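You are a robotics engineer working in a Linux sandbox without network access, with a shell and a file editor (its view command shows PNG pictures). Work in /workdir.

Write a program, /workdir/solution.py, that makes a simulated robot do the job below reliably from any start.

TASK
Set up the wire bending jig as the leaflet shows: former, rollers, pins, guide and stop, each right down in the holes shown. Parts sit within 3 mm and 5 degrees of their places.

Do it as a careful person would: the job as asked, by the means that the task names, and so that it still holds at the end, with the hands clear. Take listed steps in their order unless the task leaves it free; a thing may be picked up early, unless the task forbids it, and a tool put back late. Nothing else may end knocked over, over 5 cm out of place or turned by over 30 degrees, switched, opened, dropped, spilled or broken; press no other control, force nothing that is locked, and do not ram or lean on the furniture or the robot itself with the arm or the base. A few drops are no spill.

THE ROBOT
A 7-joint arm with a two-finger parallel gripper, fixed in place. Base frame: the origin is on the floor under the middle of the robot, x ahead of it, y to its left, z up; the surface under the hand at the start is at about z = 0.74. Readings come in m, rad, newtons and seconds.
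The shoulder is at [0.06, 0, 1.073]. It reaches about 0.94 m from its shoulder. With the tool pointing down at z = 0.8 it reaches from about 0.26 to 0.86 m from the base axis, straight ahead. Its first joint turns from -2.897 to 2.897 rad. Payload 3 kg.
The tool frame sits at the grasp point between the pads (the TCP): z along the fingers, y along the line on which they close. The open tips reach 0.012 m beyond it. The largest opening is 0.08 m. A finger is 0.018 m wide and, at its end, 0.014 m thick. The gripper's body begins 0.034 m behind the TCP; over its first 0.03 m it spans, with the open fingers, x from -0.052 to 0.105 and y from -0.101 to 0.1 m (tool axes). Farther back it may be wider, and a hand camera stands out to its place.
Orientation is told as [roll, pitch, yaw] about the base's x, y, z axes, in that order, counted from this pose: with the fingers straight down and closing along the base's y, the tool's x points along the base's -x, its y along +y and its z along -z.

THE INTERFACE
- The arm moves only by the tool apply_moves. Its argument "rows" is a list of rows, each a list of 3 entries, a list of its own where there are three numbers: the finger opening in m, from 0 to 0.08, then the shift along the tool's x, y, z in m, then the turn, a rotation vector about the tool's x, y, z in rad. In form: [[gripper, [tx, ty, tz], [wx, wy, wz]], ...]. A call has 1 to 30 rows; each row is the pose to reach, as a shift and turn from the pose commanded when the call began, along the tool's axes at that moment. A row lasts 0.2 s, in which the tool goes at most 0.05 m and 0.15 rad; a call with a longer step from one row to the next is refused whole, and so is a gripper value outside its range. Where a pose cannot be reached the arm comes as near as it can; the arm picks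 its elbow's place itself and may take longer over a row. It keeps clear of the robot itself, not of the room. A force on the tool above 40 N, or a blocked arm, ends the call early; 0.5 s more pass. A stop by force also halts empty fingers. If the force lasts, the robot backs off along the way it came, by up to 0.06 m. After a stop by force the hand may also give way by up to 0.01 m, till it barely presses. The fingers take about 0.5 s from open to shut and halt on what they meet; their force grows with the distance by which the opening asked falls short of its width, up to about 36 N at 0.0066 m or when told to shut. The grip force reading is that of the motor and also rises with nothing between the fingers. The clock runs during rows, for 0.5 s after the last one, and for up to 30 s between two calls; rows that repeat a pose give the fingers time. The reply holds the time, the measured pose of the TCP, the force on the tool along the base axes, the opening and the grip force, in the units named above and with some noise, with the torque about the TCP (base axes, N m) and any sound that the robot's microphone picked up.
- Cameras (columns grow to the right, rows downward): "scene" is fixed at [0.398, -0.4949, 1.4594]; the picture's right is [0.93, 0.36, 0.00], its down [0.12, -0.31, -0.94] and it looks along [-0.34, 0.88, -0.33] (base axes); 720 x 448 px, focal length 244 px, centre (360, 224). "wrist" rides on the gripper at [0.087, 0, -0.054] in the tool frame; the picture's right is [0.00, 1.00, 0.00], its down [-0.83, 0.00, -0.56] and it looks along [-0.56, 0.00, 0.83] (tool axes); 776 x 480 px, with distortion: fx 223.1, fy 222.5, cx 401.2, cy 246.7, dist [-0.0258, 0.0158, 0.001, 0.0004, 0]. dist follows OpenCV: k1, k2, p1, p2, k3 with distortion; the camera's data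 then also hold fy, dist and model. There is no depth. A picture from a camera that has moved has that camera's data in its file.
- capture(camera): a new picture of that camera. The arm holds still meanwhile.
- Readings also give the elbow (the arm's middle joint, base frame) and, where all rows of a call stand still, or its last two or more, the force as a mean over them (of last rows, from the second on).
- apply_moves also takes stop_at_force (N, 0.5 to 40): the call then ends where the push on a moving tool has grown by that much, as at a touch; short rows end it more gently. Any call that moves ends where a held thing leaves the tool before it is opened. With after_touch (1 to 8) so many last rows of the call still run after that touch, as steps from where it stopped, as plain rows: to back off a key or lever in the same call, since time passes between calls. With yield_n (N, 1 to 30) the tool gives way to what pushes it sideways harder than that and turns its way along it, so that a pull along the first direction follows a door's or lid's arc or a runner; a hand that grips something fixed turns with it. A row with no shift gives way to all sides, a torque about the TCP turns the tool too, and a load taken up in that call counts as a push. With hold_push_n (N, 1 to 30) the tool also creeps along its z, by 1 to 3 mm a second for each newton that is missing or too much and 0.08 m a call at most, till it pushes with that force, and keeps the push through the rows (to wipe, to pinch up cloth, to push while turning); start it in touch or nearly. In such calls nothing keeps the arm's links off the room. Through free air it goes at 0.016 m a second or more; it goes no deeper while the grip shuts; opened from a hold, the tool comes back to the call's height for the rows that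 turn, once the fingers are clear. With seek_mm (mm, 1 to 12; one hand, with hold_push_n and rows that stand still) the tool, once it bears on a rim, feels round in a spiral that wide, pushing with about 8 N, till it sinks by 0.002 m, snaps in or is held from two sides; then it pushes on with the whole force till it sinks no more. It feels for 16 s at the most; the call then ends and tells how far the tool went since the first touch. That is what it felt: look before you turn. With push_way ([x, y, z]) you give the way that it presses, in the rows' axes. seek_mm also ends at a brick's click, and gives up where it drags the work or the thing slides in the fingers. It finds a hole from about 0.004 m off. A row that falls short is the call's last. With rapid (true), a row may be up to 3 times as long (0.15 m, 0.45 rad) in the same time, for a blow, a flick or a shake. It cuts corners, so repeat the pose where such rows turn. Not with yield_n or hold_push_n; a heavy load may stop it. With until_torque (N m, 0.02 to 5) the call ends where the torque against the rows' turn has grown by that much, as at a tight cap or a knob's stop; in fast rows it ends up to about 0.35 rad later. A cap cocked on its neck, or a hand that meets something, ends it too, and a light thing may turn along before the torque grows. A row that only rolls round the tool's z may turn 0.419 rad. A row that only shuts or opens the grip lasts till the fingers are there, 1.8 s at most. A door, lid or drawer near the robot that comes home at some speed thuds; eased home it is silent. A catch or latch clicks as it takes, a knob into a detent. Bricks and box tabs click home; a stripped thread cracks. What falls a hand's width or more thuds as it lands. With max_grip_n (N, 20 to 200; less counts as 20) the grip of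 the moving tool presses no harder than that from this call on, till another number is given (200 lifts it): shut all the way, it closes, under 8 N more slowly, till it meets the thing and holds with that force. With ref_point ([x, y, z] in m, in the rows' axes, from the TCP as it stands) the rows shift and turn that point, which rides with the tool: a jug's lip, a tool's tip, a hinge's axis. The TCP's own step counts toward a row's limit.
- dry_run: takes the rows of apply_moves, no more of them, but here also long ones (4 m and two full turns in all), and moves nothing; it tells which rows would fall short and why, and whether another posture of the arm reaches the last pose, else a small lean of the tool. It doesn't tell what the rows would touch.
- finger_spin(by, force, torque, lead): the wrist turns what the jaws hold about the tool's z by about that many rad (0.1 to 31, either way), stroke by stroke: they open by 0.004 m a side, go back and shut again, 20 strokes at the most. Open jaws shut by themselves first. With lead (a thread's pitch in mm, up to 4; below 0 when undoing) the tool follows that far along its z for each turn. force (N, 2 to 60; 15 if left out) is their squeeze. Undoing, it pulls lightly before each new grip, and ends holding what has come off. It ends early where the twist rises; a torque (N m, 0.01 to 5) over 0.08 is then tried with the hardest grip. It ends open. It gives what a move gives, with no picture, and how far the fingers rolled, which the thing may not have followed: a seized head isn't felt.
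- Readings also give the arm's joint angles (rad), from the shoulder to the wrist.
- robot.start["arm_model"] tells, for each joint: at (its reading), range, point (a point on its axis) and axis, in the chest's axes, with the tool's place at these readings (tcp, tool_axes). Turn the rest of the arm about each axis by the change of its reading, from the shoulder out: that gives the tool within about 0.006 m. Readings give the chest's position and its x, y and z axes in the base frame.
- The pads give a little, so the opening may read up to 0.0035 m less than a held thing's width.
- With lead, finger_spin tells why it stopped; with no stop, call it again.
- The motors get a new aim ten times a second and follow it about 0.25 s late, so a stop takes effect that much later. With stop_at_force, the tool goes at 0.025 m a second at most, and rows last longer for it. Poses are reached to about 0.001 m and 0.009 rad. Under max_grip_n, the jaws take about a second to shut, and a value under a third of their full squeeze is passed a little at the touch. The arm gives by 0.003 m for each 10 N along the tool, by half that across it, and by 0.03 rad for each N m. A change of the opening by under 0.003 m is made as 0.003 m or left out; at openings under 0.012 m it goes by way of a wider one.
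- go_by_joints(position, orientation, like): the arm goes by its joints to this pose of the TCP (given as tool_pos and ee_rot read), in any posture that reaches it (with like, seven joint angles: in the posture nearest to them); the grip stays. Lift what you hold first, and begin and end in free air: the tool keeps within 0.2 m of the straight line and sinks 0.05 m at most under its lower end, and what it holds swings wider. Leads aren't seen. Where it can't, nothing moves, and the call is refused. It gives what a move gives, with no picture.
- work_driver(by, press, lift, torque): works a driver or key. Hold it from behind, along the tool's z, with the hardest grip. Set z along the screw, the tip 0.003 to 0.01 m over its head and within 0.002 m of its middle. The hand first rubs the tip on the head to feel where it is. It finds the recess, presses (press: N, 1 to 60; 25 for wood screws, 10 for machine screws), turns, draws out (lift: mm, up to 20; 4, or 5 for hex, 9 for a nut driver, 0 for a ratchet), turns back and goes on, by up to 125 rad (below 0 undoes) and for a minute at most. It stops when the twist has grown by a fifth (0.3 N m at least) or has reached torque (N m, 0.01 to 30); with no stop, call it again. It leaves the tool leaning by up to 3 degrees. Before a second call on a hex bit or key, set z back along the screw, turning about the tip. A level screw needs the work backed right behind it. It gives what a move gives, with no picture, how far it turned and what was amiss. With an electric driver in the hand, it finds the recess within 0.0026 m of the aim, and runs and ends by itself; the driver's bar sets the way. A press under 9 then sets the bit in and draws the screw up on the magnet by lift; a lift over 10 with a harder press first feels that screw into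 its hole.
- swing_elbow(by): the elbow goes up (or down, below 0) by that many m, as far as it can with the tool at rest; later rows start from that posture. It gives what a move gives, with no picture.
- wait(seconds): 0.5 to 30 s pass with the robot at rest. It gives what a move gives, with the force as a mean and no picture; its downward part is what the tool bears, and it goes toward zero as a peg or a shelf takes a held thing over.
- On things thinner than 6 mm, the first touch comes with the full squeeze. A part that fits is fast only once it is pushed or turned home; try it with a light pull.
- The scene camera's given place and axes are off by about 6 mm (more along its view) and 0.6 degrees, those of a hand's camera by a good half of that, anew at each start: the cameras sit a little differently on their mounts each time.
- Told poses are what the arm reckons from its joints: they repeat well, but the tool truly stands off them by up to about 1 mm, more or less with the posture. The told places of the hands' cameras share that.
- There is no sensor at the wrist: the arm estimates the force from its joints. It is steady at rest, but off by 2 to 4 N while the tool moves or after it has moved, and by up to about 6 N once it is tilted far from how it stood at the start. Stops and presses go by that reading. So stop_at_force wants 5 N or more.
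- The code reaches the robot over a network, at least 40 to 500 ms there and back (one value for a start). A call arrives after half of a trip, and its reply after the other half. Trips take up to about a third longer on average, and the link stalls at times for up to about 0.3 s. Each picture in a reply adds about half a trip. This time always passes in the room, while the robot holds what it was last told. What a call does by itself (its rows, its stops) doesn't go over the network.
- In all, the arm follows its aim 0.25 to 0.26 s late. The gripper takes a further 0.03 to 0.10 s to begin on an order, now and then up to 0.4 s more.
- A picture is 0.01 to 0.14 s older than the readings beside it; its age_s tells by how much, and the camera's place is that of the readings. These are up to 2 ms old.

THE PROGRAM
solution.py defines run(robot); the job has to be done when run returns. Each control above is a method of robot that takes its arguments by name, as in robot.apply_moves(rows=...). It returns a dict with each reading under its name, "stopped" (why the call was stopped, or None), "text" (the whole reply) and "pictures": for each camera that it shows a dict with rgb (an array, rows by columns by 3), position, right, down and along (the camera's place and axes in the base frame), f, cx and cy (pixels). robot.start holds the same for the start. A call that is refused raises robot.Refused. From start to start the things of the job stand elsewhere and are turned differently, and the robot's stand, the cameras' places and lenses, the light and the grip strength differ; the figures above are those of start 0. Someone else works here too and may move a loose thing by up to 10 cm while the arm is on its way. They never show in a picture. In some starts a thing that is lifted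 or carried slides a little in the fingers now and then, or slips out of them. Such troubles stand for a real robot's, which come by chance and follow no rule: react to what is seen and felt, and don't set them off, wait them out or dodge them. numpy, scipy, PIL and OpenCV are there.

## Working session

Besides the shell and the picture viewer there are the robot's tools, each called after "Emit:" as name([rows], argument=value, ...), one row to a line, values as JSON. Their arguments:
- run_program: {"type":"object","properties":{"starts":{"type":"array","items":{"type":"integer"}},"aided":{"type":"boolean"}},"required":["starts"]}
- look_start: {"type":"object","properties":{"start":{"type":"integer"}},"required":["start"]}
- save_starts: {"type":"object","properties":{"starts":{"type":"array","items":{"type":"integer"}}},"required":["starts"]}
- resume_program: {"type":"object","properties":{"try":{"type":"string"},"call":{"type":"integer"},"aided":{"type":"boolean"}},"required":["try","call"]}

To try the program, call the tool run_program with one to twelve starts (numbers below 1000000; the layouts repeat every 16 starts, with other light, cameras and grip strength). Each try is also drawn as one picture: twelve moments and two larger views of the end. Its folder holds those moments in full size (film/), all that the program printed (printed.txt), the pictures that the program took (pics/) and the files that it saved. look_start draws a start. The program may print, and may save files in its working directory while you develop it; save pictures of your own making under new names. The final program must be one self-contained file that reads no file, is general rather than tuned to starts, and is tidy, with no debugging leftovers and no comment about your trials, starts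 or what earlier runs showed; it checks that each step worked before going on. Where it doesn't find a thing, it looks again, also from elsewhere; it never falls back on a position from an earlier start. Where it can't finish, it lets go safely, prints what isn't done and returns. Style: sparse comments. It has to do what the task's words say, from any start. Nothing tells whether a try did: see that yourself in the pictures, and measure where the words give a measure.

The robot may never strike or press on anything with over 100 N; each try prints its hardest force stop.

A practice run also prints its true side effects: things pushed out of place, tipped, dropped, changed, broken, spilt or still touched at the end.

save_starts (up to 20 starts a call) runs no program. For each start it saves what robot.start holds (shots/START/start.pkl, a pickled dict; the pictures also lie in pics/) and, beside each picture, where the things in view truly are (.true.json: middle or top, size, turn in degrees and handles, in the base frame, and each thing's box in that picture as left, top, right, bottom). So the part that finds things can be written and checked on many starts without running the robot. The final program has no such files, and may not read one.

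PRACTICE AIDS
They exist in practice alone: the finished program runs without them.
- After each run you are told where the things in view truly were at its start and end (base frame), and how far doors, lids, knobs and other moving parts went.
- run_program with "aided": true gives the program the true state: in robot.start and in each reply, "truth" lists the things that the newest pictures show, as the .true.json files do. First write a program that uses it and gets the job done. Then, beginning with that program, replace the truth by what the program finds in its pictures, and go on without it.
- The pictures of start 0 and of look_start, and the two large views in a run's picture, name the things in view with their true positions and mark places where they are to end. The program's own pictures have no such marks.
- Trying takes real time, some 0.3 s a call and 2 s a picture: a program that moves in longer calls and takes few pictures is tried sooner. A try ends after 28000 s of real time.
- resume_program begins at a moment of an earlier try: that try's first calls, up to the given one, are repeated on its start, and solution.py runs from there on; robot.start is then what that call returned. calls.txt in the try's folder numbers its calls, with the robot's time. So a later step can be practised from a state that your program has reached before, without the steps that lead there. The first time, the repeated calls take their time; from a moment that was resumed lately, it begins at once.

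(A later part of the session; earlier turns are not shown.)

```bash
cd /workdir; grep -v "hand\|trim" runs/013_start23/debug.txt | cut -c1-400 | awk '!(/ J /&&($4==p)){print} {p=$4}'
```

```text
   4.2    J [ 0.677 -0.305 -0.892  2.478 -0.309  0.885  0.007] [ 0.499 -0.101  1.   ] mine [-0.215 -0.192 -0.01   2.486 -0.003  0.85  -0.224]
   6.7    J [ 0.777  0.22  -0.873  2.075  0.208  0.935 -0.211] [ 0.629 -0.037  1.   ] mine [-0.061  0.143 -0.002  2.08  -0.002  0.921 -0.064]
  10.4    J [ 0.803  0.555 -0.969  2.086  0.634  0.829  0.953] [ 0.631 -0.074  0.898] mine [-0.128  0.322 -0.002  2.122  0.003  0.7    1.371]
  14.6    J [ 0.606  0.312 -0.634  2.299  0.504  0.375 -0.433] [ 0.63  -0.037  0.903] mine [-0.08   0.246  0.016  2.32   0.037  0.326 -0.099]
  18.7    J [ 0.412  0.339 -0.414  2.138  0.209  0.703 -1.641] [0.631 0.001 0.898] mine [ 0.003  0.31   0.     2.141 -0.     0.691 -1.497]
  22.8    J [ 0.391  0.869 -0.611  1.405  0.426  1.372 -0.288] [ 0.71  -0.037  0.867] mine [-0.049  0.762 -0.005  1.42  -0.011  1.31  -0.05 ]
  22.8 plate [624.714 -37.601 762.372] [-1.122 -1.989 -4.437  1.159 -2.163  3.59 ]
  25.8    J [ 0.529  0.588 -0.607  2.079  0.562  0.642 -0.466] [ 0.637 -0.05   0.824] mine [-0.087  0.482  0.     2.107  0.005  0.555 -0.093]
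  27.7    J [ 0.492  0.681 -0.557  2.051  0.644  0.592 -0.518] [ 0.637 -0.051  0.784] mine [-0.088  0.574  0.001  2.085  0.005  0.485 -0.094]
  31.3    J [ 0.476  0.705 -0.534  2.042  0.658  0.571 -0.525] [ 0.637 -0.05   0.772] mine [-0.085  0.603 -0.001  2.079  0.001  0.462 -0.089]
  32.8    J [ 0.545  0.571 -0.627  2.084  0.548  0.654 -0.454] [ 0.637 -0.05   0.834] mine [-0.085  0.46  -0.002  2.11   0.001  0.573 -0.089]
  32.8 plate [624.705 -37.598 760.01 ] [-1.125 -3.28  -2.507  1.109 -2.126  3.558]
  35.7    J [ 0.717  0.25  -0.843  2.039  0.229  0.949 -0.246] [ 0.637 -0.051  1.   ] mine [-0.085  0.168 -0.002  2.044  0.     0.931 -0.088]
  37.8    J [ 0.447 -0.564 -0.817  2.66  -0.503  0.955  0.021] [ 0.42  -0.137  1.   ] mine [-0.343 -0.399 -0.021  2.686 -0.015  0.856 -0.353]
  40.5    J [ 0.806 -0.394 -0.387  2.651 -0.192  0.869  0.572] [0.42  0.163 1.   ] mine [ 0.402 -0.368  0.023  2.656  0.011  0.856  0.416]
  43.0    J [ 0.991  0.082 -0.14   2.159  0.016  0.902  0.843] [0.42  0.412 1.   ] mine [ 0.831  0.08   0.023  2.162 -0.001  0.902  0.854]
  45.7    J [ 1.14   0.73  -0.101  1.175  0.072  1.243  1.04 ] [0.418 0.659 1.   ] mine [ 1.063  0.727  0.016  1.176 -0.009  1.24   1.077]
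  47.9    J [ 0.934  0.682 -0.131  1.257  0.089  1.21   0.801] [0.551 0.552 1.   ] mine [ 0.834  0.679  0.013  1.257 -0.007  1.207  0.848]
  49.8    J [ 0.801  0.66  -0.152  1.295  0.101  1.196  0.644] [0.624 0.469 1.001] mine [ 0.684  0.656  0.012  1.295 -0.005  1.192  0.696]
  52.1    J [ 0.653  0.524 -0.23   1.529  0.129  1.107  0.393] [0.68  0.312 1.   ] mine [ 0.459  0.513  0.009  1.53  -0.004  1.101  0.469]
  54.6    J [ 0.456  0.328 -0.304  1.833  0.117  1.     0.105] [0.68  0.112 1.   ] mine [ 0.176  0.313  0.004  1.835 -0.001  0.995  0.18 ]
  57.1    J [ 0.182  0.36  -0.445  1.81   0.18   1.014 -0.333] [ 0.68  -0.138  1.   ] mine [-0.215  0.328 -0.004  1.814  0.003  1.003 -0.22 ]
  57.1 survey [('stop', [0.733, 0.52, 0.767], 2, 0.95), ('former', [0.684, 0.41, 0.765], 2, 0.93), ('roller', [0.659, 0.341, 0.768], 21, 0.91), ('roller', [0.7, 0.286, 0.774], 2, 0.91), ('pin', [0.602, 0.23, 0.77], 1, 0.85), ('pin', [0.408, 0.361, 0.77], 2, 0.85), ('guide', [0.622, 0.478, 0.768], 10, 0.82)]
  74.0    J [ 0.782  0.909 -0.319  1.314  0.305  0.963  1.564] [0.693 0.39  0.844] mine [ 0.548  0.881  0.007  1.32  -0.009  0.941  1.717]
  83.8    J [ 0.557  0.716 -0.002  1.911 -0.175 -0.089  0.148] [0.661 0.395 0.843] mine [ 0.584  0.714 -0.001  1.917  0.012 -0.093 -0.016]
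  92.5    J [-0.229  1.049  0.853  1.613 -0.227  0.559 -1.206] [0.686 0.383 0.843] mine [ 0.171  0.823  0.37   1.594  0.534  0.613 -1.653]
  92.5 examine former fit 0.93 (array([684.103, 406.149, 758.288]), 'tilt 0.8')
  92.5 PLAN former picks cost 0.04 (0, 24, 12.6, None, 21.6, 0) z [ 0.    -0.014 -1.   ] goal [0.625 0.025 0.76 ] True z [ 0.  0. -1.]
  98.0    J [-0.229  1.049  0.853  1.613 -0.227  0.559 -1.206] [0.686 0.383 0.843] mine [ 0.171  0.824  0.369  1.593  0.534  0.615 -1.652]
 105.0    J [ 0.391  0.948  0.271  1.279 -0.284  0.96   0.201] [0.684 0.407 0.826] mine [ 0.58   0.927  0.002  1.284 -0.018  0.941  0.074]
 105.0 last look agree 0.60 fit 0.95 [-0.219 -0.487 -0.575]
 108.7    J [ 0.4    1.019  0.255  1.258 -0.293  0.908  0.202] [0.684 0.406 0.785] mine [ 0.579  0.998  0.     1.265 -0.018  0.888  0.071]
 111.6    J [ 0.398  1.021  0.257  1.258 -0.293  0.908  0.201] [0.684 0.406 0.784] mine [ 0.577  1.     0.002  1.264 -0.015  0.887  0.069]
 111.6 closed None width 21.2/21.6 32.1 [1.8, 1.4, 1.8] [ 0.128  0.037 -0.464]
 113.8    J [ 0.393  0.955  0.265  1.285 -0.283  0.948  0.197] [0.684 0.406 0.82 ] mine [ 0.578  0.932  0.001  1.291 -0.019  0.927  0.072]
 113.8 RETRY stopped in row 8: the held thing left the tool; the commanded pose is now the measured one
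 115.5    J [ 0.387  0.906  0.272  1.292 -0.272  0.99   0.194] [0.684 0.407 0.85 ] mine [ 0.579  0.883  0.002  1.297 -0.019  0.972  0.073]
 125.9    J [-0.211 -0.415 -0.155  2.69  -0.084  0.866 -0.297] [ 0.417 -0.136  1.001] mine [-0.343 -0.412 -0.021  2.692 -0.014  0.863 -0.351]
 127.0    J [-0.209 -0.4   -0.155  2.679 -0.082  0.862 -0.298] [ 0.421 -0.137  1.   ] mine [-0.342 -0.395 -0.02   2.681 -0.015  0.859 -0.349]
 129.7    J [ 0.124 -0.375  0.304  2.649  0.143  0.86   0.316] [0.421 0.163 0.999] mine [ 0.402 -0.359  0.023  2.651  0.008  0.855  0.42 ]
 132.3    J [ 0.269  0.105  0.592  2.154 -0.075  0.904  0.904] [0.422 0.413 0.999] mine [ 0.829  0.088  0.022  2.156 -0.002  0.901  0.854]
 134.8    J [ 0.735  0.806  0.538  1.148 -0.394  1.288  1.244] [0.421 0.659 0.998] mine [ 1.06   0.739  0.015  1.16  -0.011  1.247  1.077]
 137.1    J [ 0.508  0.74   0.503  1.243 -0.349  1.244  1.012] [0.551 0.552 1.   ] mine [ 0.835  0.682  0.013  1.251 -0.009  1.211  0.852]
 139.0    J [ 0.344  0.716  0.508  1.286 -0.344  1.229  0.864] [0.623 0.469 1.001] mine [ 0.685  0.655  0.012  1.295 -0.005  1.195  0.699]
 141.1    J [ 0.087  0.559  0.476  1.525 -0.271  1.126  0.621] [0.679 0.312 1.   ] mine [ 0.459  0.51   0.009  1.531 -0.003  1.104  0.47 ]
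 144.2    J [-0.23   0.34   0.45   1.836 -0.173  1.007  0.293] [0.679 0.113 1.001] mine [ 0.177  0.309  0.003  1.839 -0.003  0.998  0.184]
 146.7    J [-0.536  0.337  0.349  1.822 -0.134  1.009 -0.131] [ 0.677 -0.138  1.002] mine [-0.215  0.318 -0.005  1.824  0.001  1.004 -0.218]
 146.7 survey [('stop', [0.733, 0.52, 0.767], 2, 0.95), ('former', [0.685, 0.409, 0.765], 1, 0.93), ('roller', [0.7, 0.286, 0.774], 1, 0.9), ('roller', [0.659, 0.34, 0.769], 21, 0.88), ('pin', [0.408, 0.361, 0.77], 2, 0.86), ('pin', [0.603, 0.23, 0.77], 1, 0.85), ('guide', [0.621, 0.479, 0.768], 2, 0.83)]
 162.3    J [ 0.414  0.88   0.19   1.335 -0.185  0.942  1.932] [0.691 0.388 0.845] mine [ 0.651  0.873 -0.134  1.34   0.126  0.935  1.777]
 173.1    J [ 0.457  0.724  0.031  1.803 -1.012  0.037  1.019] [0.661 0.396 0.843] mine [ 0.729  0.719 -0.163  1.908 -0.078 -0.066  0.261]
 183.6    J [-0.363  1.176  1.007  1.655 -0.651  0.522 -0.824] [0.683 0.381 0.844] mine [ 0.151  0.799  0.405  1.667  0.536  0.49  -1.55 ]
 183.6 examine former fit 0.93 (array([684.703, 405.214, 758.223]), 'tilt 0.3')
 183.6 PLAN former picks cost 0.03 (0, 24, 12.6, None, 21.6, 0) z [-0.    -0.006 -1.   ] goal [0.625 0.025 0.76 ] True z [ 0.  0. -1.]
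 188.9    J [-0.361  1.176  1.007  1.656 -0.651  0.522 -0.822] [0.683 0.381 0.844] mine [ 0.151  0.799  0.405  1.667  0.536  0.49  -1.55 ]
 194.9    J [ 0.188  1.021  0.569  1.274 -0.583  1.012  0.293] [0.684 0.406 0.825] mine [ 0.575  0.922  0.004  1.298 -0.015  0.926  0.031]
 194.9 last look agree 0.64 fit 0.95 [-0.152 -0.567 -0.409]
 198.6    J [ 0.188  1.098  0.569  1.25  -0.632  0.972  0.309] [0.684 0.404 0.784] mine [ 0.575  0.993  0.002  1.279 -0.014  0.874  0.03 ]
 199.7    J [ 0.192  1.1    0.569  1.243 -0.63   0.977  0.307] [0.685 0.405 0.786] mine [ 0.575  0.996  0.002  1.269 -0.014  0.88   0.03 ]
 201.5    J [ 0.19   1.1    0.569  1.243 -0.63   0.976  0.307] [0.685 0.405 0.786] mine [ 0.574  0.996  0.003  1.27  -0.012  0.88   0.029]
 201.5 closed None width 21.2/21.6 32.2 [0.7, 1.1, 0.3] [0.549 0.326 0.661]
 204.2    J [ 0.176  1.028  0.588  1.271 -0.602  1.021  0.3  ] [0.685 0.405 0.826] mine [ 0.574  0.92   0.004  1.298 -0.015  0.928  0.03 ]
 212.0    J [-0.62   0.497  0.646  2.168 -0.534  0.602 -0.105] [0.624 0.025 0.847] mine [ 0.046  0.393 -0.002  2.192 -0.005  0.529 -0.466]
 213.9    J [-0.572  0.56   0.586  2.152 -0.59   0.559 -0.066] [0.624 0.025 0.818] mine [ 0.046  0.46  -0.002  2.181 -0.006  0.472 -0.465]
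 213.9 align 31 [ 0.084 -0.071  0.167] [ 0.002  0.    -0.   ]
 216.0    J [-0.565  0.583  0.576  2.142 -0.597  0.546 -0.065] [0.625 0.025 0.809] mine [ 0.039  0.482  0.004  2.174  0.006  0.457 -0.475]
 217.1    J [-0.557  0.593  0.565  2.138 -0.606  0.539 -0.058] [0.625 0.026 0.804] mine [ 0.041  0.495  0.004  2.171  0.006  0.447 -0.473]
 221.0    J [-0.531  0.63   0.532  2.126 -0.63   0.513 -0.042] [0.625 0.025 0.788] mine [ 0.039  0.535  0.005  2.16   0.007  0.421 -0.477]
 221.0 insert former stopped in row 16: the force o [-0.259  0.492  0.147] [-0.4, 0.5, -0.9]
 222.6    J [-0.52   0.627  0.525  2.126 -0.639  0.515 -0.033] [0.625 0.026 0.788] mine [ 0.048  0.534 -0.002  2.162 -0.005  0.416 -0.464]
 224.8    J [-0.574  0.536  0.595  2.157 -0.557  0.571 -0.087] [0.624 0.026 0.827] mine [ 0.047  0.437 -0.001  2.186 -0.005  0.489 -0.465]
 224.8 sits former agree 0.50 fit 0.86 [ 0.09   1.001 -0.002] tilt 1.3
 230.8    J [-0.01   0.902  0.583  1.422 -0.546  0.986  0.126] [0.719 0.297 0.853] mine [ 0.421  0.798  0.005  1.445 -0.008  0.903 -0.149]
 242.3    J [ 0.131  0.757  0.312  1.564 -0.284  0.866  1.717] [0.709 0.265 0.853] mine [ 0.385  0.728  0.005  1.572 -0.007  0.842  1.561]
 242.3 would fall short: row 27, 28, 29, 30 (row 27: joint 7 at its end (1 is at the shoulder); short by 0.001 m and 2.077 rad; another posture of the arm reaches the last pose) (array([[ 0.444,  0.705,  0.007,  1.611, -0.006,  0.827, -1.872]]), array([ True]))
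 242.3 t: 244.2
tool_pos: [0.7092, 0.2654, 0.8531]
ee_rot: [0.0, -0.002, -1.168]
ft_force: [-0.4, -0.4, 0.9]
torque: [0.12, -0.13, -0.12]
grip_width: 0.0799
grasp_force: 0.0
joint angles: [0.346, 0.728, 0.051, 1.571, -0.047, 0.843, 1.585]
elbow: [0.3141, 0.096, 1.2541]
out of reach, approached as far as the arm can: row 1
chest position: [0.0, -0.0001, 1.073]
chest axes: [[1.0, 0.0, 0.0], [0.0, 1.0, 0.0], [0.0, 0.0, 1.0]]
 242.3 would fall short: row 27, 28, 29, 30 (row 27: joint 7 at its end (1 is at the shoulder); short by 0.001 m and 2.077 rad; another posture of the arm reaches the last pose)
```

```bash
cd /workdir; ls; ls dev dev/src runs; wc -l dev/src/*; cat dev/build.sh; cat dev/debug.py
```

```text
dev
pics
runs
shots
solution.py
start0
v
dev:
base.py
build.sh
cache_16.pkl
cache_17.pkl
cache_18.pkl
cache_19.pkl
cache_20.pkl
cache_21.pkl
cache_22.pkl
cache_23.pkl
cache_24.pkl
cache_25.pkl
cache_26.pkl
cache_27.pkl
cache_28.pkl
cache_29.pkl
cache_30.pkl
cache_31.pkl
cam0.py
data.py
debug.py
dims.py
handgrid.py
mos.py
poses.pkl
r1.py
r2.py
r3.py
run_collect.py
sn.py
sol.py
src
t1.py
t10.py
t11.py
t12.py
t13.py
t14.py
t15.py
t16.py
t17.py
t18.py
t19.py
t2.py
t20.py
t21.py
t22.py
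t3.py
t4.py
t4.txt
t5.py
t6.py
t7.py
t8.py
t9.py
t_cal.py
x1.py

dev/src:
10_head.py
20_view.py
30_plate.py
40_parts.py
45_fit.py
50_scene.py
60_arm.py
70_plan.py
80_job.py

runs:
002_start2
003_start2
004_start2
005_start2
006_start16
006_start17
007_start19
007_start20
007_start21
007_start22
007_start23
007_start24
007_start25
008_start18
008_start26
008_start27
008_start28
008_start29
008_start30
008_start31
009_start15
010_start0
011_start23
012_start23
012_start31
013_start23
  181 dev/src/10_head.py
  140 dev/src/20_view.py
  161 dev/src/30_plate.py
   95 dev/src/40_parts.py
  254 dev/src/45_fit.py
  214 dev/src/50_scene.py
  145 dev/src/60_arm.py
  285 dev/src/70_plan.py
  385 dev/src/80_job.py
 1860 total
#!/bin/bash
# build.sh: development build (with debug); build.sh final: the clean program; build.sh FILE...: with extra files
cd /workdir
cat dev/src/*.py dev/debug.py > dev/sol.py
if [ "$1" = final ]; then cat dev/src/*.py | grep -v '#D$' > solution.py
else cat dev/sol.py "$@" > solution.py; fi


np.set_printoptions(precision=3, suppress=True, linewidth=200)
DEBUG = {'n': 0, 'file': None}


def dbg(*args):
    job = DEBUG.get('job')
    if job is None:
        return
    if DEBUG['file'] is None:
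        DEBUG['file'] = open('debug.txt', 'w')
    print('%6.1f' % job.arm.reading['t'], *args, file=DEBUG['file'], flush=True)


def snap(name, kind, T, views, S=3, half=64):
    if 'job' not in DEBUG:
        return
    ims = []
    for v in views:
        c = v.project(moved(T, kind.middle)); lo = np.rint(c - half).astype(int)
        im = cv2.warpAffine(v.rgb[..., ::-1], np.float32([[S, 0, -lo[0] * S], [0, S, -lo[1] * S]]), (2 * half * S, 2 * half * S), flags=cv2.INTER_CUBIC)
        im = (255 * (im / 255.) ** 0.7).astype(np.uint8)
        for piece, _, uv in outlines(kind, T, v):
            cv2.polylines(im, [np.rint((uv - lo) * S * 16).astype(np.int32)], True, (255, 255, 255) if piece.colour != 'steel' else (255, 255, 0), 1, cv2.LINE_AA, 4)
        cv2.putText(im, '%s %.0f' % (name, DEBUG['job'].arm.reading['t']), (4, 16), 0, 0.55, (0, 255, 255), 1)
        ims.append(im)
    DEBUG['n'] += 1
    cv2.imwrite('snap_%03d_%s.jpg' % (DEBUG['n'], name), np.hstack(ims))
    import pickle
    m = views[0].mount
    pickle.dump(dict(kind=kind.name, T=T, mount=dict(told=m.told, grey=m.grey, bench=m.bench, error=m.error), plate=DEBUG['job'].plate,
                     views=[dict(png=cv2.imencode('.png', v.rgb)[1], told=v.told, opening=v.opening, focal=v.focal, centre=v.centre, dist=v.dist) for v in views]),
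                open('snap_%03d_%s.pkl' % (DEBUG['n'], name), 'wb'))
```

```bash
cd /workdir; cat dev/src/10_head.py dev/src/20_view.py dev/src/60_arm.py
```

```text
"""Sets up the wire bending jig: former, rollers, pins, guide and stop."""
import collections
import functools
import itertools
import math

import cv2
import numpy as np
from scipy import ndimage
from scipy.optimize import least_squares
from scipy.spatial import cKDTree
from scipy.spatial.transform import Rotation

MM = 0.001
UP = np.array([0.0, 0.0, 1.0])
TOOL_DOWN = np.diag([-1.0, 1.0, -1.0])
AMPLE = 12 * MM


class Retry(Exception):
    """A step did not work out, but the job can go on after a new look."""


# ---------------------------------------------------------------- geometry

def rot(vector):
    return Rotation.from_rotvec(vector).as_matrix()


def rotvec(matrix):
    return Rotation.from_matrix(matrix).as_rotvec()


def rot_x(angle):
    return rot([angle, 0, 0])


def rot_y(angle):
    return rot([0, angle, 0])


def rot_z(angle):
    return rot([0, 0, angle])


def pose(turn=None, place=None):
    out = np.eye(4)
    if turn is not None:
        out[:3, :3] = turn
    if place is not None:
        out[:3, 3] = place
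    return out


def inverse(T):
    return pose(T[:3, :3].T, -T[:3, :3].T @ T[:3, 3])


def moved(T, points):
    return np.asarray(points) @ T[:3, :3].T + T[:3, 3]


def shifted(T, by):
    return pose(T[:3, :3], T[:3, 3] + by)


def between(A, B, share):
    turn = rot(share * rotvec(B[:3, :3] @ A[:3, :3].T))
    return pose(turn @ A[:3, :3], A[:3, 3] + share * (B[:3, 3] - A[:3, 3]))


def apart(A, B):
    return np.linalg.norm(A[:3, 3] - B[:3, 3]), np.linalg.norm(rotvec(A[:3, :3].T @ B[:3, :3]))


def unit(vector):
    return vector / np.maximum(np.linalg.norm(vector, axis=-1, keepdims=True), 1e-12)


def turn_onto(a, b):
    axis = np.cross(a, b)
    if np.linalg.norm(axis) < 1e-9:
        return np.eye(3) if a @ b > 0 else rot(math.pi * unit(np.cross(a, [0.6, 0.8, 0.01])))
    return rot(unit(axis) * math.atan2(np.linalg.norm(axis), a @ b))


def tilt_of(T):
    return math.acos(np.clip(T[2, 2], -1, 1))


def disc(radius):
    size = 2 * int(radius) + 1
    return cv2.getStructuringElement(cv2.MORPH_ELLIPSE, (size, size))


class Box:
    """A box about a frame's origin. spare is the room that it wants round itself when it moves."""

    def __init__(self, frame, half, spare=0.0):
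        self.frame, self.half, self.spare = frame, np.array(half, float), spare

    @property
    def top(self):
        return self.frame[2, 3] + np.abs(self.frame[2, :3]) @ self.half

    def placed(self, T):
        return Box(T @ self.frame, self.half, self.spare)

    def cuts(self, origin, points, grow=0.0):
        """Whether the lines from origin to the points pass through the box."""
        back = inverse(self.frame)
        start = moved(back, origin)
        way = moved(back, points) - start
        way = np.where(np.abs(way) < 1e-12, 1e-12, way)
        a, b = (-self.half - grow - start) / way, (self.half + grow - start) / way
        enter, leave = np.minimum(a, b).max(-1), np.maximum(a, b).min(-1)
        return (enter < leave) & (leave > 0) & (enter < 1)

    def holds(self, points, grow=0.0):
        return (np.abs(moved(inverse(self.frame), points)) <= self.half + grow).all(-1)

    def lies_under(self, points, grow=0.0):
        return (np.abs(moved(inverse(self.frame), points)) <= self.half + grow)[..., :2].all(-1)


def box_between(low, high, frame=None, spare=0.0):
    low, high = np.array(low, float), np.array(high, float)
    return Box((np.eye(4) if frame is None else frame) @ pose(None, (low + high) / 2), (high - low) / 2, spare)


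def box_mm(low, high, spare, frame=None):
    return box_between(np.array(low) * MM, np.array(high) * MM, frame, spare * MM)


def box_gaps(relative, half, other_half):
    """Gaps between pairs of boxes by their separating axes; relative is the other's frame in the first's."""
    R, t = relative[:, :3, :3], relative[:, :3, 3]
    A = np.abs(R)
    faces = np.abs(t) - half - np.einsum("nij,nj->ni", A, other_half)
    other_faces = np.abs(np.einsum("nij,ni->nj", R, t)) - other_half - np.einsum("nij,ni->nj", A, half)
    b, c = [1, 2, 0], [2, 0, 1]
    edges = (np.abs(t[:, c, None] * R[:, b] - t[:, b, None] * R[:, c])
             - half[:, b, None] * A[:, c] - half[:, c, None] * A[:, b]
             - other_half[:, None, b] * A[:, :, c] - other_half[:, None, c] * A[:, :, b])
    edges = np.where(A < 0.999, edges / np.sqrt(np.maximum(1 - R ** 2, 1e-6)), -1)
    return np.max([faces.max(1), other_faces.max(1), edges.max((1, 2))], 0)


def slack(frames, boxes, obstacles):
    """For each frame, the room that the boxes on it have beyond their spare, up to AMPLE."""
    frames = np.reshape(frames, (-1, 4, 4))
    least = np.full(len(frames), AMPLE)
    if not (len(frames) and obstacles):
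        return least
    backs = np.array([inverse(box.frame) for box in obstacles])
    halves = np.array([box.half for box in obstacles])
    for box in boxes:
        placed = frames @ box.frame
        middles = np.einsum("oij,nj->noi", backs[:, :3], placed[:, :, 3])
        away = np.linalg.norm(np.maximum(np.abs(middles) - halves, 0), axis=-1)
        k, near = np.nonzero(away < np.linalg.norm(box.half) + box.spare + AMPLE)
        if len(k):
            gaps = box_gaps(backs[near] @ placed[k], halves[near], np.tile(box.half, (len(k), 1)))
            np.minimum.at(least, k, gaps - box.spare)
    return least


def finger_boxes(opening):
    half = opening / 2 / MM
    right = [box_mm([-9, half, -6], [9, half + 14.5, 12], 1.5),
             box_mm([-10, -3.5, -23], [10, 3.5, 0], 2, pose(rot_x(0.62), np.array([0, half + 11.5, -5]) * MM)),
             box_mm([-10.5, half + 13, -36], [10.5, half + 28, -23], 2.5)]
    return right + [box.placed(pose(rot_z(math.pi))) for box in right]


PALM = [box_mm([-20, -102, -62], [20, 102, -34], 4), box_mm([-30, -102, -115], [30, 102, -62], 4)]
HAND_BODY = PALM + [box_mm([-53, -17, -84], [-20, 17, -45], 4),
                    box_mm([-14, -15, -26], [14, 15, 1], 5, pose(rot_y(-0.597), np.array([84, 0, -54]) * MM)),
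                    box_mm([30, -7, -100], [80, 7, -68], 5),
                    box_mm([-44, -92, -160], [44, 44, -112], 6),
                    box_mm([-50, -50, -290], [50, 50, -160], 8)]


# ---------------------------------------------------------------- cameras

MATERIALS = ["unseen", "other", "orange", "brass", "green", "blue", "red", "wood", "bench", "paper"]


def sample(image, uv):
    """Values of the image at pixel positions of any array shape."""
    flat = np.asarray(uv, np.float32).reshape(-1, 2)
    count = len(flat)
    grid = np.zeros((max(1, math.ceil(count / 1024)) * 1024, 2), np.float32)
    grid[:count] = np.clip(flat, -50, 5000)
    out = cv2.remap(image, grid.reshape(-1, 1024, 2), None, cv2.INTER_LINEAR, borderMode=cv2.BORDER_REPLICATE)
    return out.reshape((-1,) + image.shape[2:])[:count].reshape(np.shape(uv)[:-1] + image.shape[2:])


def chroma(colour):
    return np.log((colour[..., ::2] + 4) / (colour[..., 1:2] + 4))


def ramp(value, zero, one):
    return np.clip((value - zero) / (one - zero), 0, 1)


class Mount:
    """The hand camera: its told place on the tool, how far it truly sits off that, its colour cast."""

    def __init__(self, told):
        self.told = told
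        self.grey = np.zeros(2, np.float32)
        self.bench = np.zeros(2, np.float32)
        self.error = np.zeros(6)
        self.doubt = 6 * MM
        self.masks = {}

    def offset(self):
        return pose(rot(self.error[3:]), self.error[:3])

    def settle(self, error):
        self.error, self.doubt, self.masks = error, 1.2 * MM, {}


def camera_frame(picture):
    u, _, vt = np.linalg.svd(np.array([picture["right"], picture["down"], picture["along"]], float).T)
    return pose(u @ vt, picture["position"])


class View:
    def __init__(self, picture, mount, opening):
        self.rgb = np.ascontiguousarray(picture["rgb"][..., :3])
        self.image = self.rgb.astype(np.float32)
        self.told = camera_frame(picture)
        self.mount, self.opening = mount, opening
        self.tool = self.told @ inverse(mount.told)
        self.focal = np.array([picture["f"], picture.get("fy", picture["f"])], float)
        self.centre = np.array([picture["cx"], picture["cy"]], float)
        self.dist = np.array(picture.get("dist", np.zeros(5)), float)
        self.nudge = np.eye(4)
        self.colours = self.classed = None

    @property
    def frame(self):
        return self.told @ self.mount.offset() @ self.nudge

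    def project(self, points, frame=None):
        local = moved(inverse(self.frame if frame is None else frame), points)
        depth = np.maximum(local[..., 2], 1e-3)
        x, y = np.clip(local[..., 0] / depth, -3, 3), np.clip(local[..., 1] / depth, -3, 3)
        k1, k2, p1, p2, k3 = self.dist
        r = x * x + y * y
        gain = 1 + r * (k1 + r * (k2 + r * k3))
        u = x * gain + 2 * p1 * x * y + p2 * (r + 2 * x * x)
        v = y * gain + p1 * (r + 2 * y * y) + 2 * p2 * x * y
        return np.stack([u, v], -1) * self.focal + self.centre

    def rays(self, uv):
        matrix = np.array([[self.focal[0], 0, self.centre[0]], [0, self.focal[1], self.centre[1]], [0, 0, 1]])
        flat = cv2.undistortPoints(np.asarray(uv, float).reshape(-1, 1, 2), matrix, self.dist)[:, 0]
        return unit(np.column_stack([flat, np.ones(len(flat))])) @ self.frame[:3, :3].T

    def onto_level(self, uv, height):
        eye, rays = self.frame[:3, 3], self.rays(uv)
        return eye + rays * ((height - eye[2]) / np.minimum(rays[:, 2], -1e-3))[:, None]

    @property
    def free(self):
        """Pixels that the hand does not cover."""
        key = round(self.opening / (2 * MM))
        if key not in self.mount.masks:
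            rows, columns = self.rgb.shape[:2]
            uv = np.stack(np.meshgrid(np.arange(0, columns, 2) + 0.5, np.arange(0, rows, 2) + 0.5), -1)
            eye = self.frame[:3, 3]
            ends = eye + 0.3 * self.rays(uv)
            covered = np.zeros(len(ends), bool)
            for box in finger_boxes(self.opening) + PALM:
                covered |= box.placed(self.tool).cuts(eye, ends, self.mount.doubt + MM)
            free = cv2.resize((~covered).reshape(uv.shape[:2]).astype(np.uint8), (columns, rows),
                              interpolation=cv2.INTER_NEAREST)
            free[:3], free[-3:], free[:, :3], free[:, -3:] = 0, 0, 0, 0
            self.mount.masks[key] = free
        return self.mount.masks[key]

    def colour(self, name):
        """How much each pixel looks like that material, from 0 to 1."""
        if self.colours is None:
            smooth = cv2.GaussianBlur(self.image, (0, 0), 0.8)
            red, blue = np.moveaxis(chroma(smooth) - self.mount.grey, -1, 0)
            off_red, off_blue = red - self.mount.bench[0], blue - self.mount.bench[1]
            hue = -blue / np.maximum(red, 0.05)
            shade = ramp(smooth[..., 1], 100, 50)
            found = {
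                "orange": ramp(red - 0.06 * shade, 0.46, 0.6) * ramp(hue, 0.45, 0.65) * ramp(hue, 2.4, 1.9),
                "brass": ramp(blue + 0.14 * shade, -0.44, -0.68) * ramp(hue, 1.75, 2.35) * ramp(red, 0.02, 0.14),
                "green": ramp(red, -0.12, -0.36) * ramp(blue, -0.1, -0.3),
                "blue": ramp(blue - red, 0.2, 0.55) * ramp(blue, -0.02, 0.12),
                "red": ramp(red, 0.45, 0.68) * ramp(hue, 0.65, 0.45),
                "wood": ramp(off_red, 0.05, 0.11) * ramp(red, 0.56, 0.46) * ramp(hue, 2.3, 1.7) * ramp(hue, 0.3, 0.45),
                "bench": (ramp(np.abs(off_red), 0.085, 0.055) * ramp(off_blue, 0.13, 0.08)
                          * ramp(off_blue + 0.12 * shade, -0.36, -0.24)),
                "paper": ramp(np.hypot(red - 0.05, blue + 0.04), 0.15, 0.09),
            }
            self.colours = {key: (255 * value).astype(np.uint8) for key, value in found.items()}
        return self.colours[name]

    @property
    def labels(self):
        """Each pixel's material as its number in MATERIALS."""
        if self.classed is None:
            levels = np.array([np.full_like(self.free, 110)] + [self.colour(name) for name in MATERIALS[2:]])
            self.classed = (levels.argmax(0) + 1).astype(np.uint8) * self.free
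        return self.classed

    def lookup(self, image, uv):
        rows, columns = image.shape[:2]
        return image[np.clip(np.rint(uv[..., 1]), 0, rows - 1).astype(int),
                     np.clip(np.rint(uv[..., 0]), 0, columns - 1).astype(int)]

    def shows(self, points):
        return self.lookup(self.free, self.project(points)) > 0


# ---------------------------------------------------------------- the arm

WIDEST = 0.08
JOINT_SPARE = np.array([0.1] * 6 + [0.3])
STRAIGHT_ELBOW = 0.5
FOREARM = ([box_mm([-52, -58, -30], [52, 125, 30], 8, pose(rot_y(k * math.pi / 3))) for k in range(3)]
           + [box_mm([-57, -33, -380], [57, 33, 0], 8, pose(rot_z(k * math.pi / 3))) for k in range(3)]
           + [box_mm([-45, 0, -200], [45, 120, 0], 8)])


class Chain:
    """The arm's kinematics, for many postures at once."""

    def __init__(self, start):
        model = start["arm_model"]
        chest = pose(np.array(start["chest axes"], float).T, start["chest position"])
        self.at, self.points = np.array(model["at"], float), moved(chest, model["point"])
        self.axes = unit(np.array(model["axis"], float) @ chest[:3, :3].T)
        self.low, self.high = np.array(model["range"], float).T
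        self.tool = chest @ pose(Rotation.from_matrix(np.array(model["tool_axes"]).T).as_matrix(), model["tcp"])

    def forward(self, joints):
        """The tool's poses and each joint's point and axis."""
        T = np.tile(np.eye(4), (len(joints), 1, 1))
        points, axes = [], []
        for point, axis, angles in zip(self.points, self.axes, (joints - self.at).T):
            points.append(T[:, :3, :3] @ point + T[:, :3, 3])
            axes.append(T[:, :3, :3] @ axis)
            step = np.tile(np.eye(4), (len(joints), 1, 1))
            step[:, :3, :3] = rot(angles[:, None] * axis)
            step[:, :3, 3] = point - step[:, :3, :3] @ point
            T = T @ step
        return T @ self.tool, np.stack(points, 1), np.stack(axes, 1)

    def solve(self, targets, seed=None, rounds=40):
        """Postures with the elbow up that reach the poses, and whether they do."""
        targets = np.reshape(targets, (-1, 4, 4))
        joints = np.zeros((len(targets), 7)) + ([0, 0.5, 0, 1.8, 0, 0.85, 0] if seed is None else seed)
        if seed is None:
            joints[:, 0] = np.arctan2(targets[:, 1, 3], targets[:, 0, 3])
            rest = Rotation.from_matrix(self.forward(joints)[0][:, :3, :3].transpose(0, 2, 1) @ targets[:, :3, :3])
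            middle = (self.low[6] + self.high[6]) / 2
            twist = 2 * np.arctan2(*rest.as_quat()[:, 2:].T)
            joints[:, 6] = (twist - middle + math.pi) % (2 * math.pi) - math.pi + middle
        low, high = self.low + JOINT_SPARE, self.high - JOINT_SPARE
        low[3] = STRAIGHT_ELBOW
        for _ in range(rounds):
            joints = np.clip(joints, low, high)
            tools, points, axes = self.forward(joints)
            miss = np.hstack([targets[:, :3, 3] - tools[:, :3, 3],
                              0.3 * rotvec(targets[:, :3, :3] @ tools[:, :3, :3].transpose(0, 2, 1))])
            reached = np.linalg.norm(miss, axis=1) < 0.5 * MM
            if reached.all():
                break
            pull = np.concatenate([np.cross(axes, tools[:, None, :3, 3] - points), 0.3 * axes], -1)
            drift = (pull @ miss[..., None])[..., 0]
            pull *= ~((joints <= low) & (drift < 0) | (joints >= high) & (drift > 0))[..., None]
            damping = (2e-5 + 0.3 * (miss ** 2).sum(1))[:, None, None] * np.eye(6)
            joints = joints + (pull @ np.linalg.solve(pull.transpose(0, 2, 1) @ pull + damping, miss[..., None]))[..., 0]
        return np.clip(joints, low, high), reached & (np.abs(joints[:, 2]) < 1.5)

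    def wrists(self, joints):
        """Frames at the sixth joint, with z along the forearm and y along that joint's axis."""
        _, points, axes = self.forward(joints)
        frames = np.tile(np.eye(4), (len(joints), 1, 1))
        frames[:, :3] = np.stack([np.cross(axes[:, 5], axes[:, 4]), axes[:, 5], axes[:, 4], points[:, 5]], -1)
        return frames


def tool_of(reading):
    return pose(Rotation.from_euler("xyz", reading["ee_rot"]).as_matrix() @ TOOL_DOWN, reading["tool_pos"])


def line(A, B, step=30 * MM, turn=0.11):
    """The poses after A on the straight way to B."""
    distance, angle = apart(A, B)
    count = max(1, math.ceil(max(distance / step, angle / turn)))
    return [between(A, B, k / count) for k in range(1, count + 1)]


class Arm:
    """Moves the arm and keeps track of the pose that it was last told."""

    def __init__(self, robot):
        self.robot, self.chain = robot, Chain(robot.start)
        self.reading = robot.start
        self.aim, self.opening = self.tool, float(np.clip(self.width, 0, WIDEST))
        self.mount = Mount(inverse(self.tool) @ camera_frame(robot.start["pictures"]["wrist"]))

    @property
    def tool(self):
        return tool_of(self.reading)

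    @property
    def width(self):
        return self.reading["grip_width"]

    @property
    def joints(self):
        return np.array(self.reading["joint angles"], float)

    def rows(self, poses):
        steps = [inverse(self.aim) @ T for T in poses]
        return [[self.opening, step[:3, 3].tolist(), rotvec(step[:3, :3]).tolist()] for step in steps]

    def follow(self, poses, opening=None, **options):
        """Goes through the poses. Gives the reason if the arm stopped on the way, else None."""
        if opening is not None:
            self.opening = float(min(opening, WIDEST))
        for first in range(0, len(poses), 30):
            batch = poses[first:first + 30]
            self.reading = self.robot.apply_moves(rows=self.rows(batch), **options)
            self.aim = batch[-1]
            distance, angle = apart(self.aim, self.tool)
            if angle > 0.03:
                self.aim = self.tool
            elif distance > 3 * MM or self.reading["stopped"]:
                self.aim = pose(self.aim[:3, :3], self.tool[:3, 3])
            if self.reading["stopped"] or distance > 6 * MM or angle > 0.06:
                return self.reading["stopped"] or "the arm fell short"
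        return None

    def go(self, T, step=30 * MM, **options):
        return self.follow(line(self.aim, T, step) + [T], **options)

    def shift(self, by, step=10 * MM, **options):
        return self.go(shifted(self.aim, by), step, **options)

    def trim(self, T):
        """Makes up for what the tool lags behind its aim, so that it stands at T."""
        tool = self.tool
        lag = rot(0.5 * rotvec(self.aim[:3, :3] @ tool[:3, :3].T))
        return self.go(pose(lag @ T[:3, :3], T[:3, 3] + self.aim[:3, 3] - tool[:3, 3]), 5 * MM)

    def grip(self, opening):
        return self.follow([self.aim] * 4, opening)

    def reaches(self, poses):
        some = [poses[k] for k in np.unique(np.linspace(0, len(poses) - 1, 30).round().astype(int))]
        return "every row is in reach" in self.robot.dry_run(rows=self.rows(some))["text"]

    def look(self):
        return View(self.robot.capture(camera="wrist")["pictures"]["wrist"], self.mount, self.width)
```

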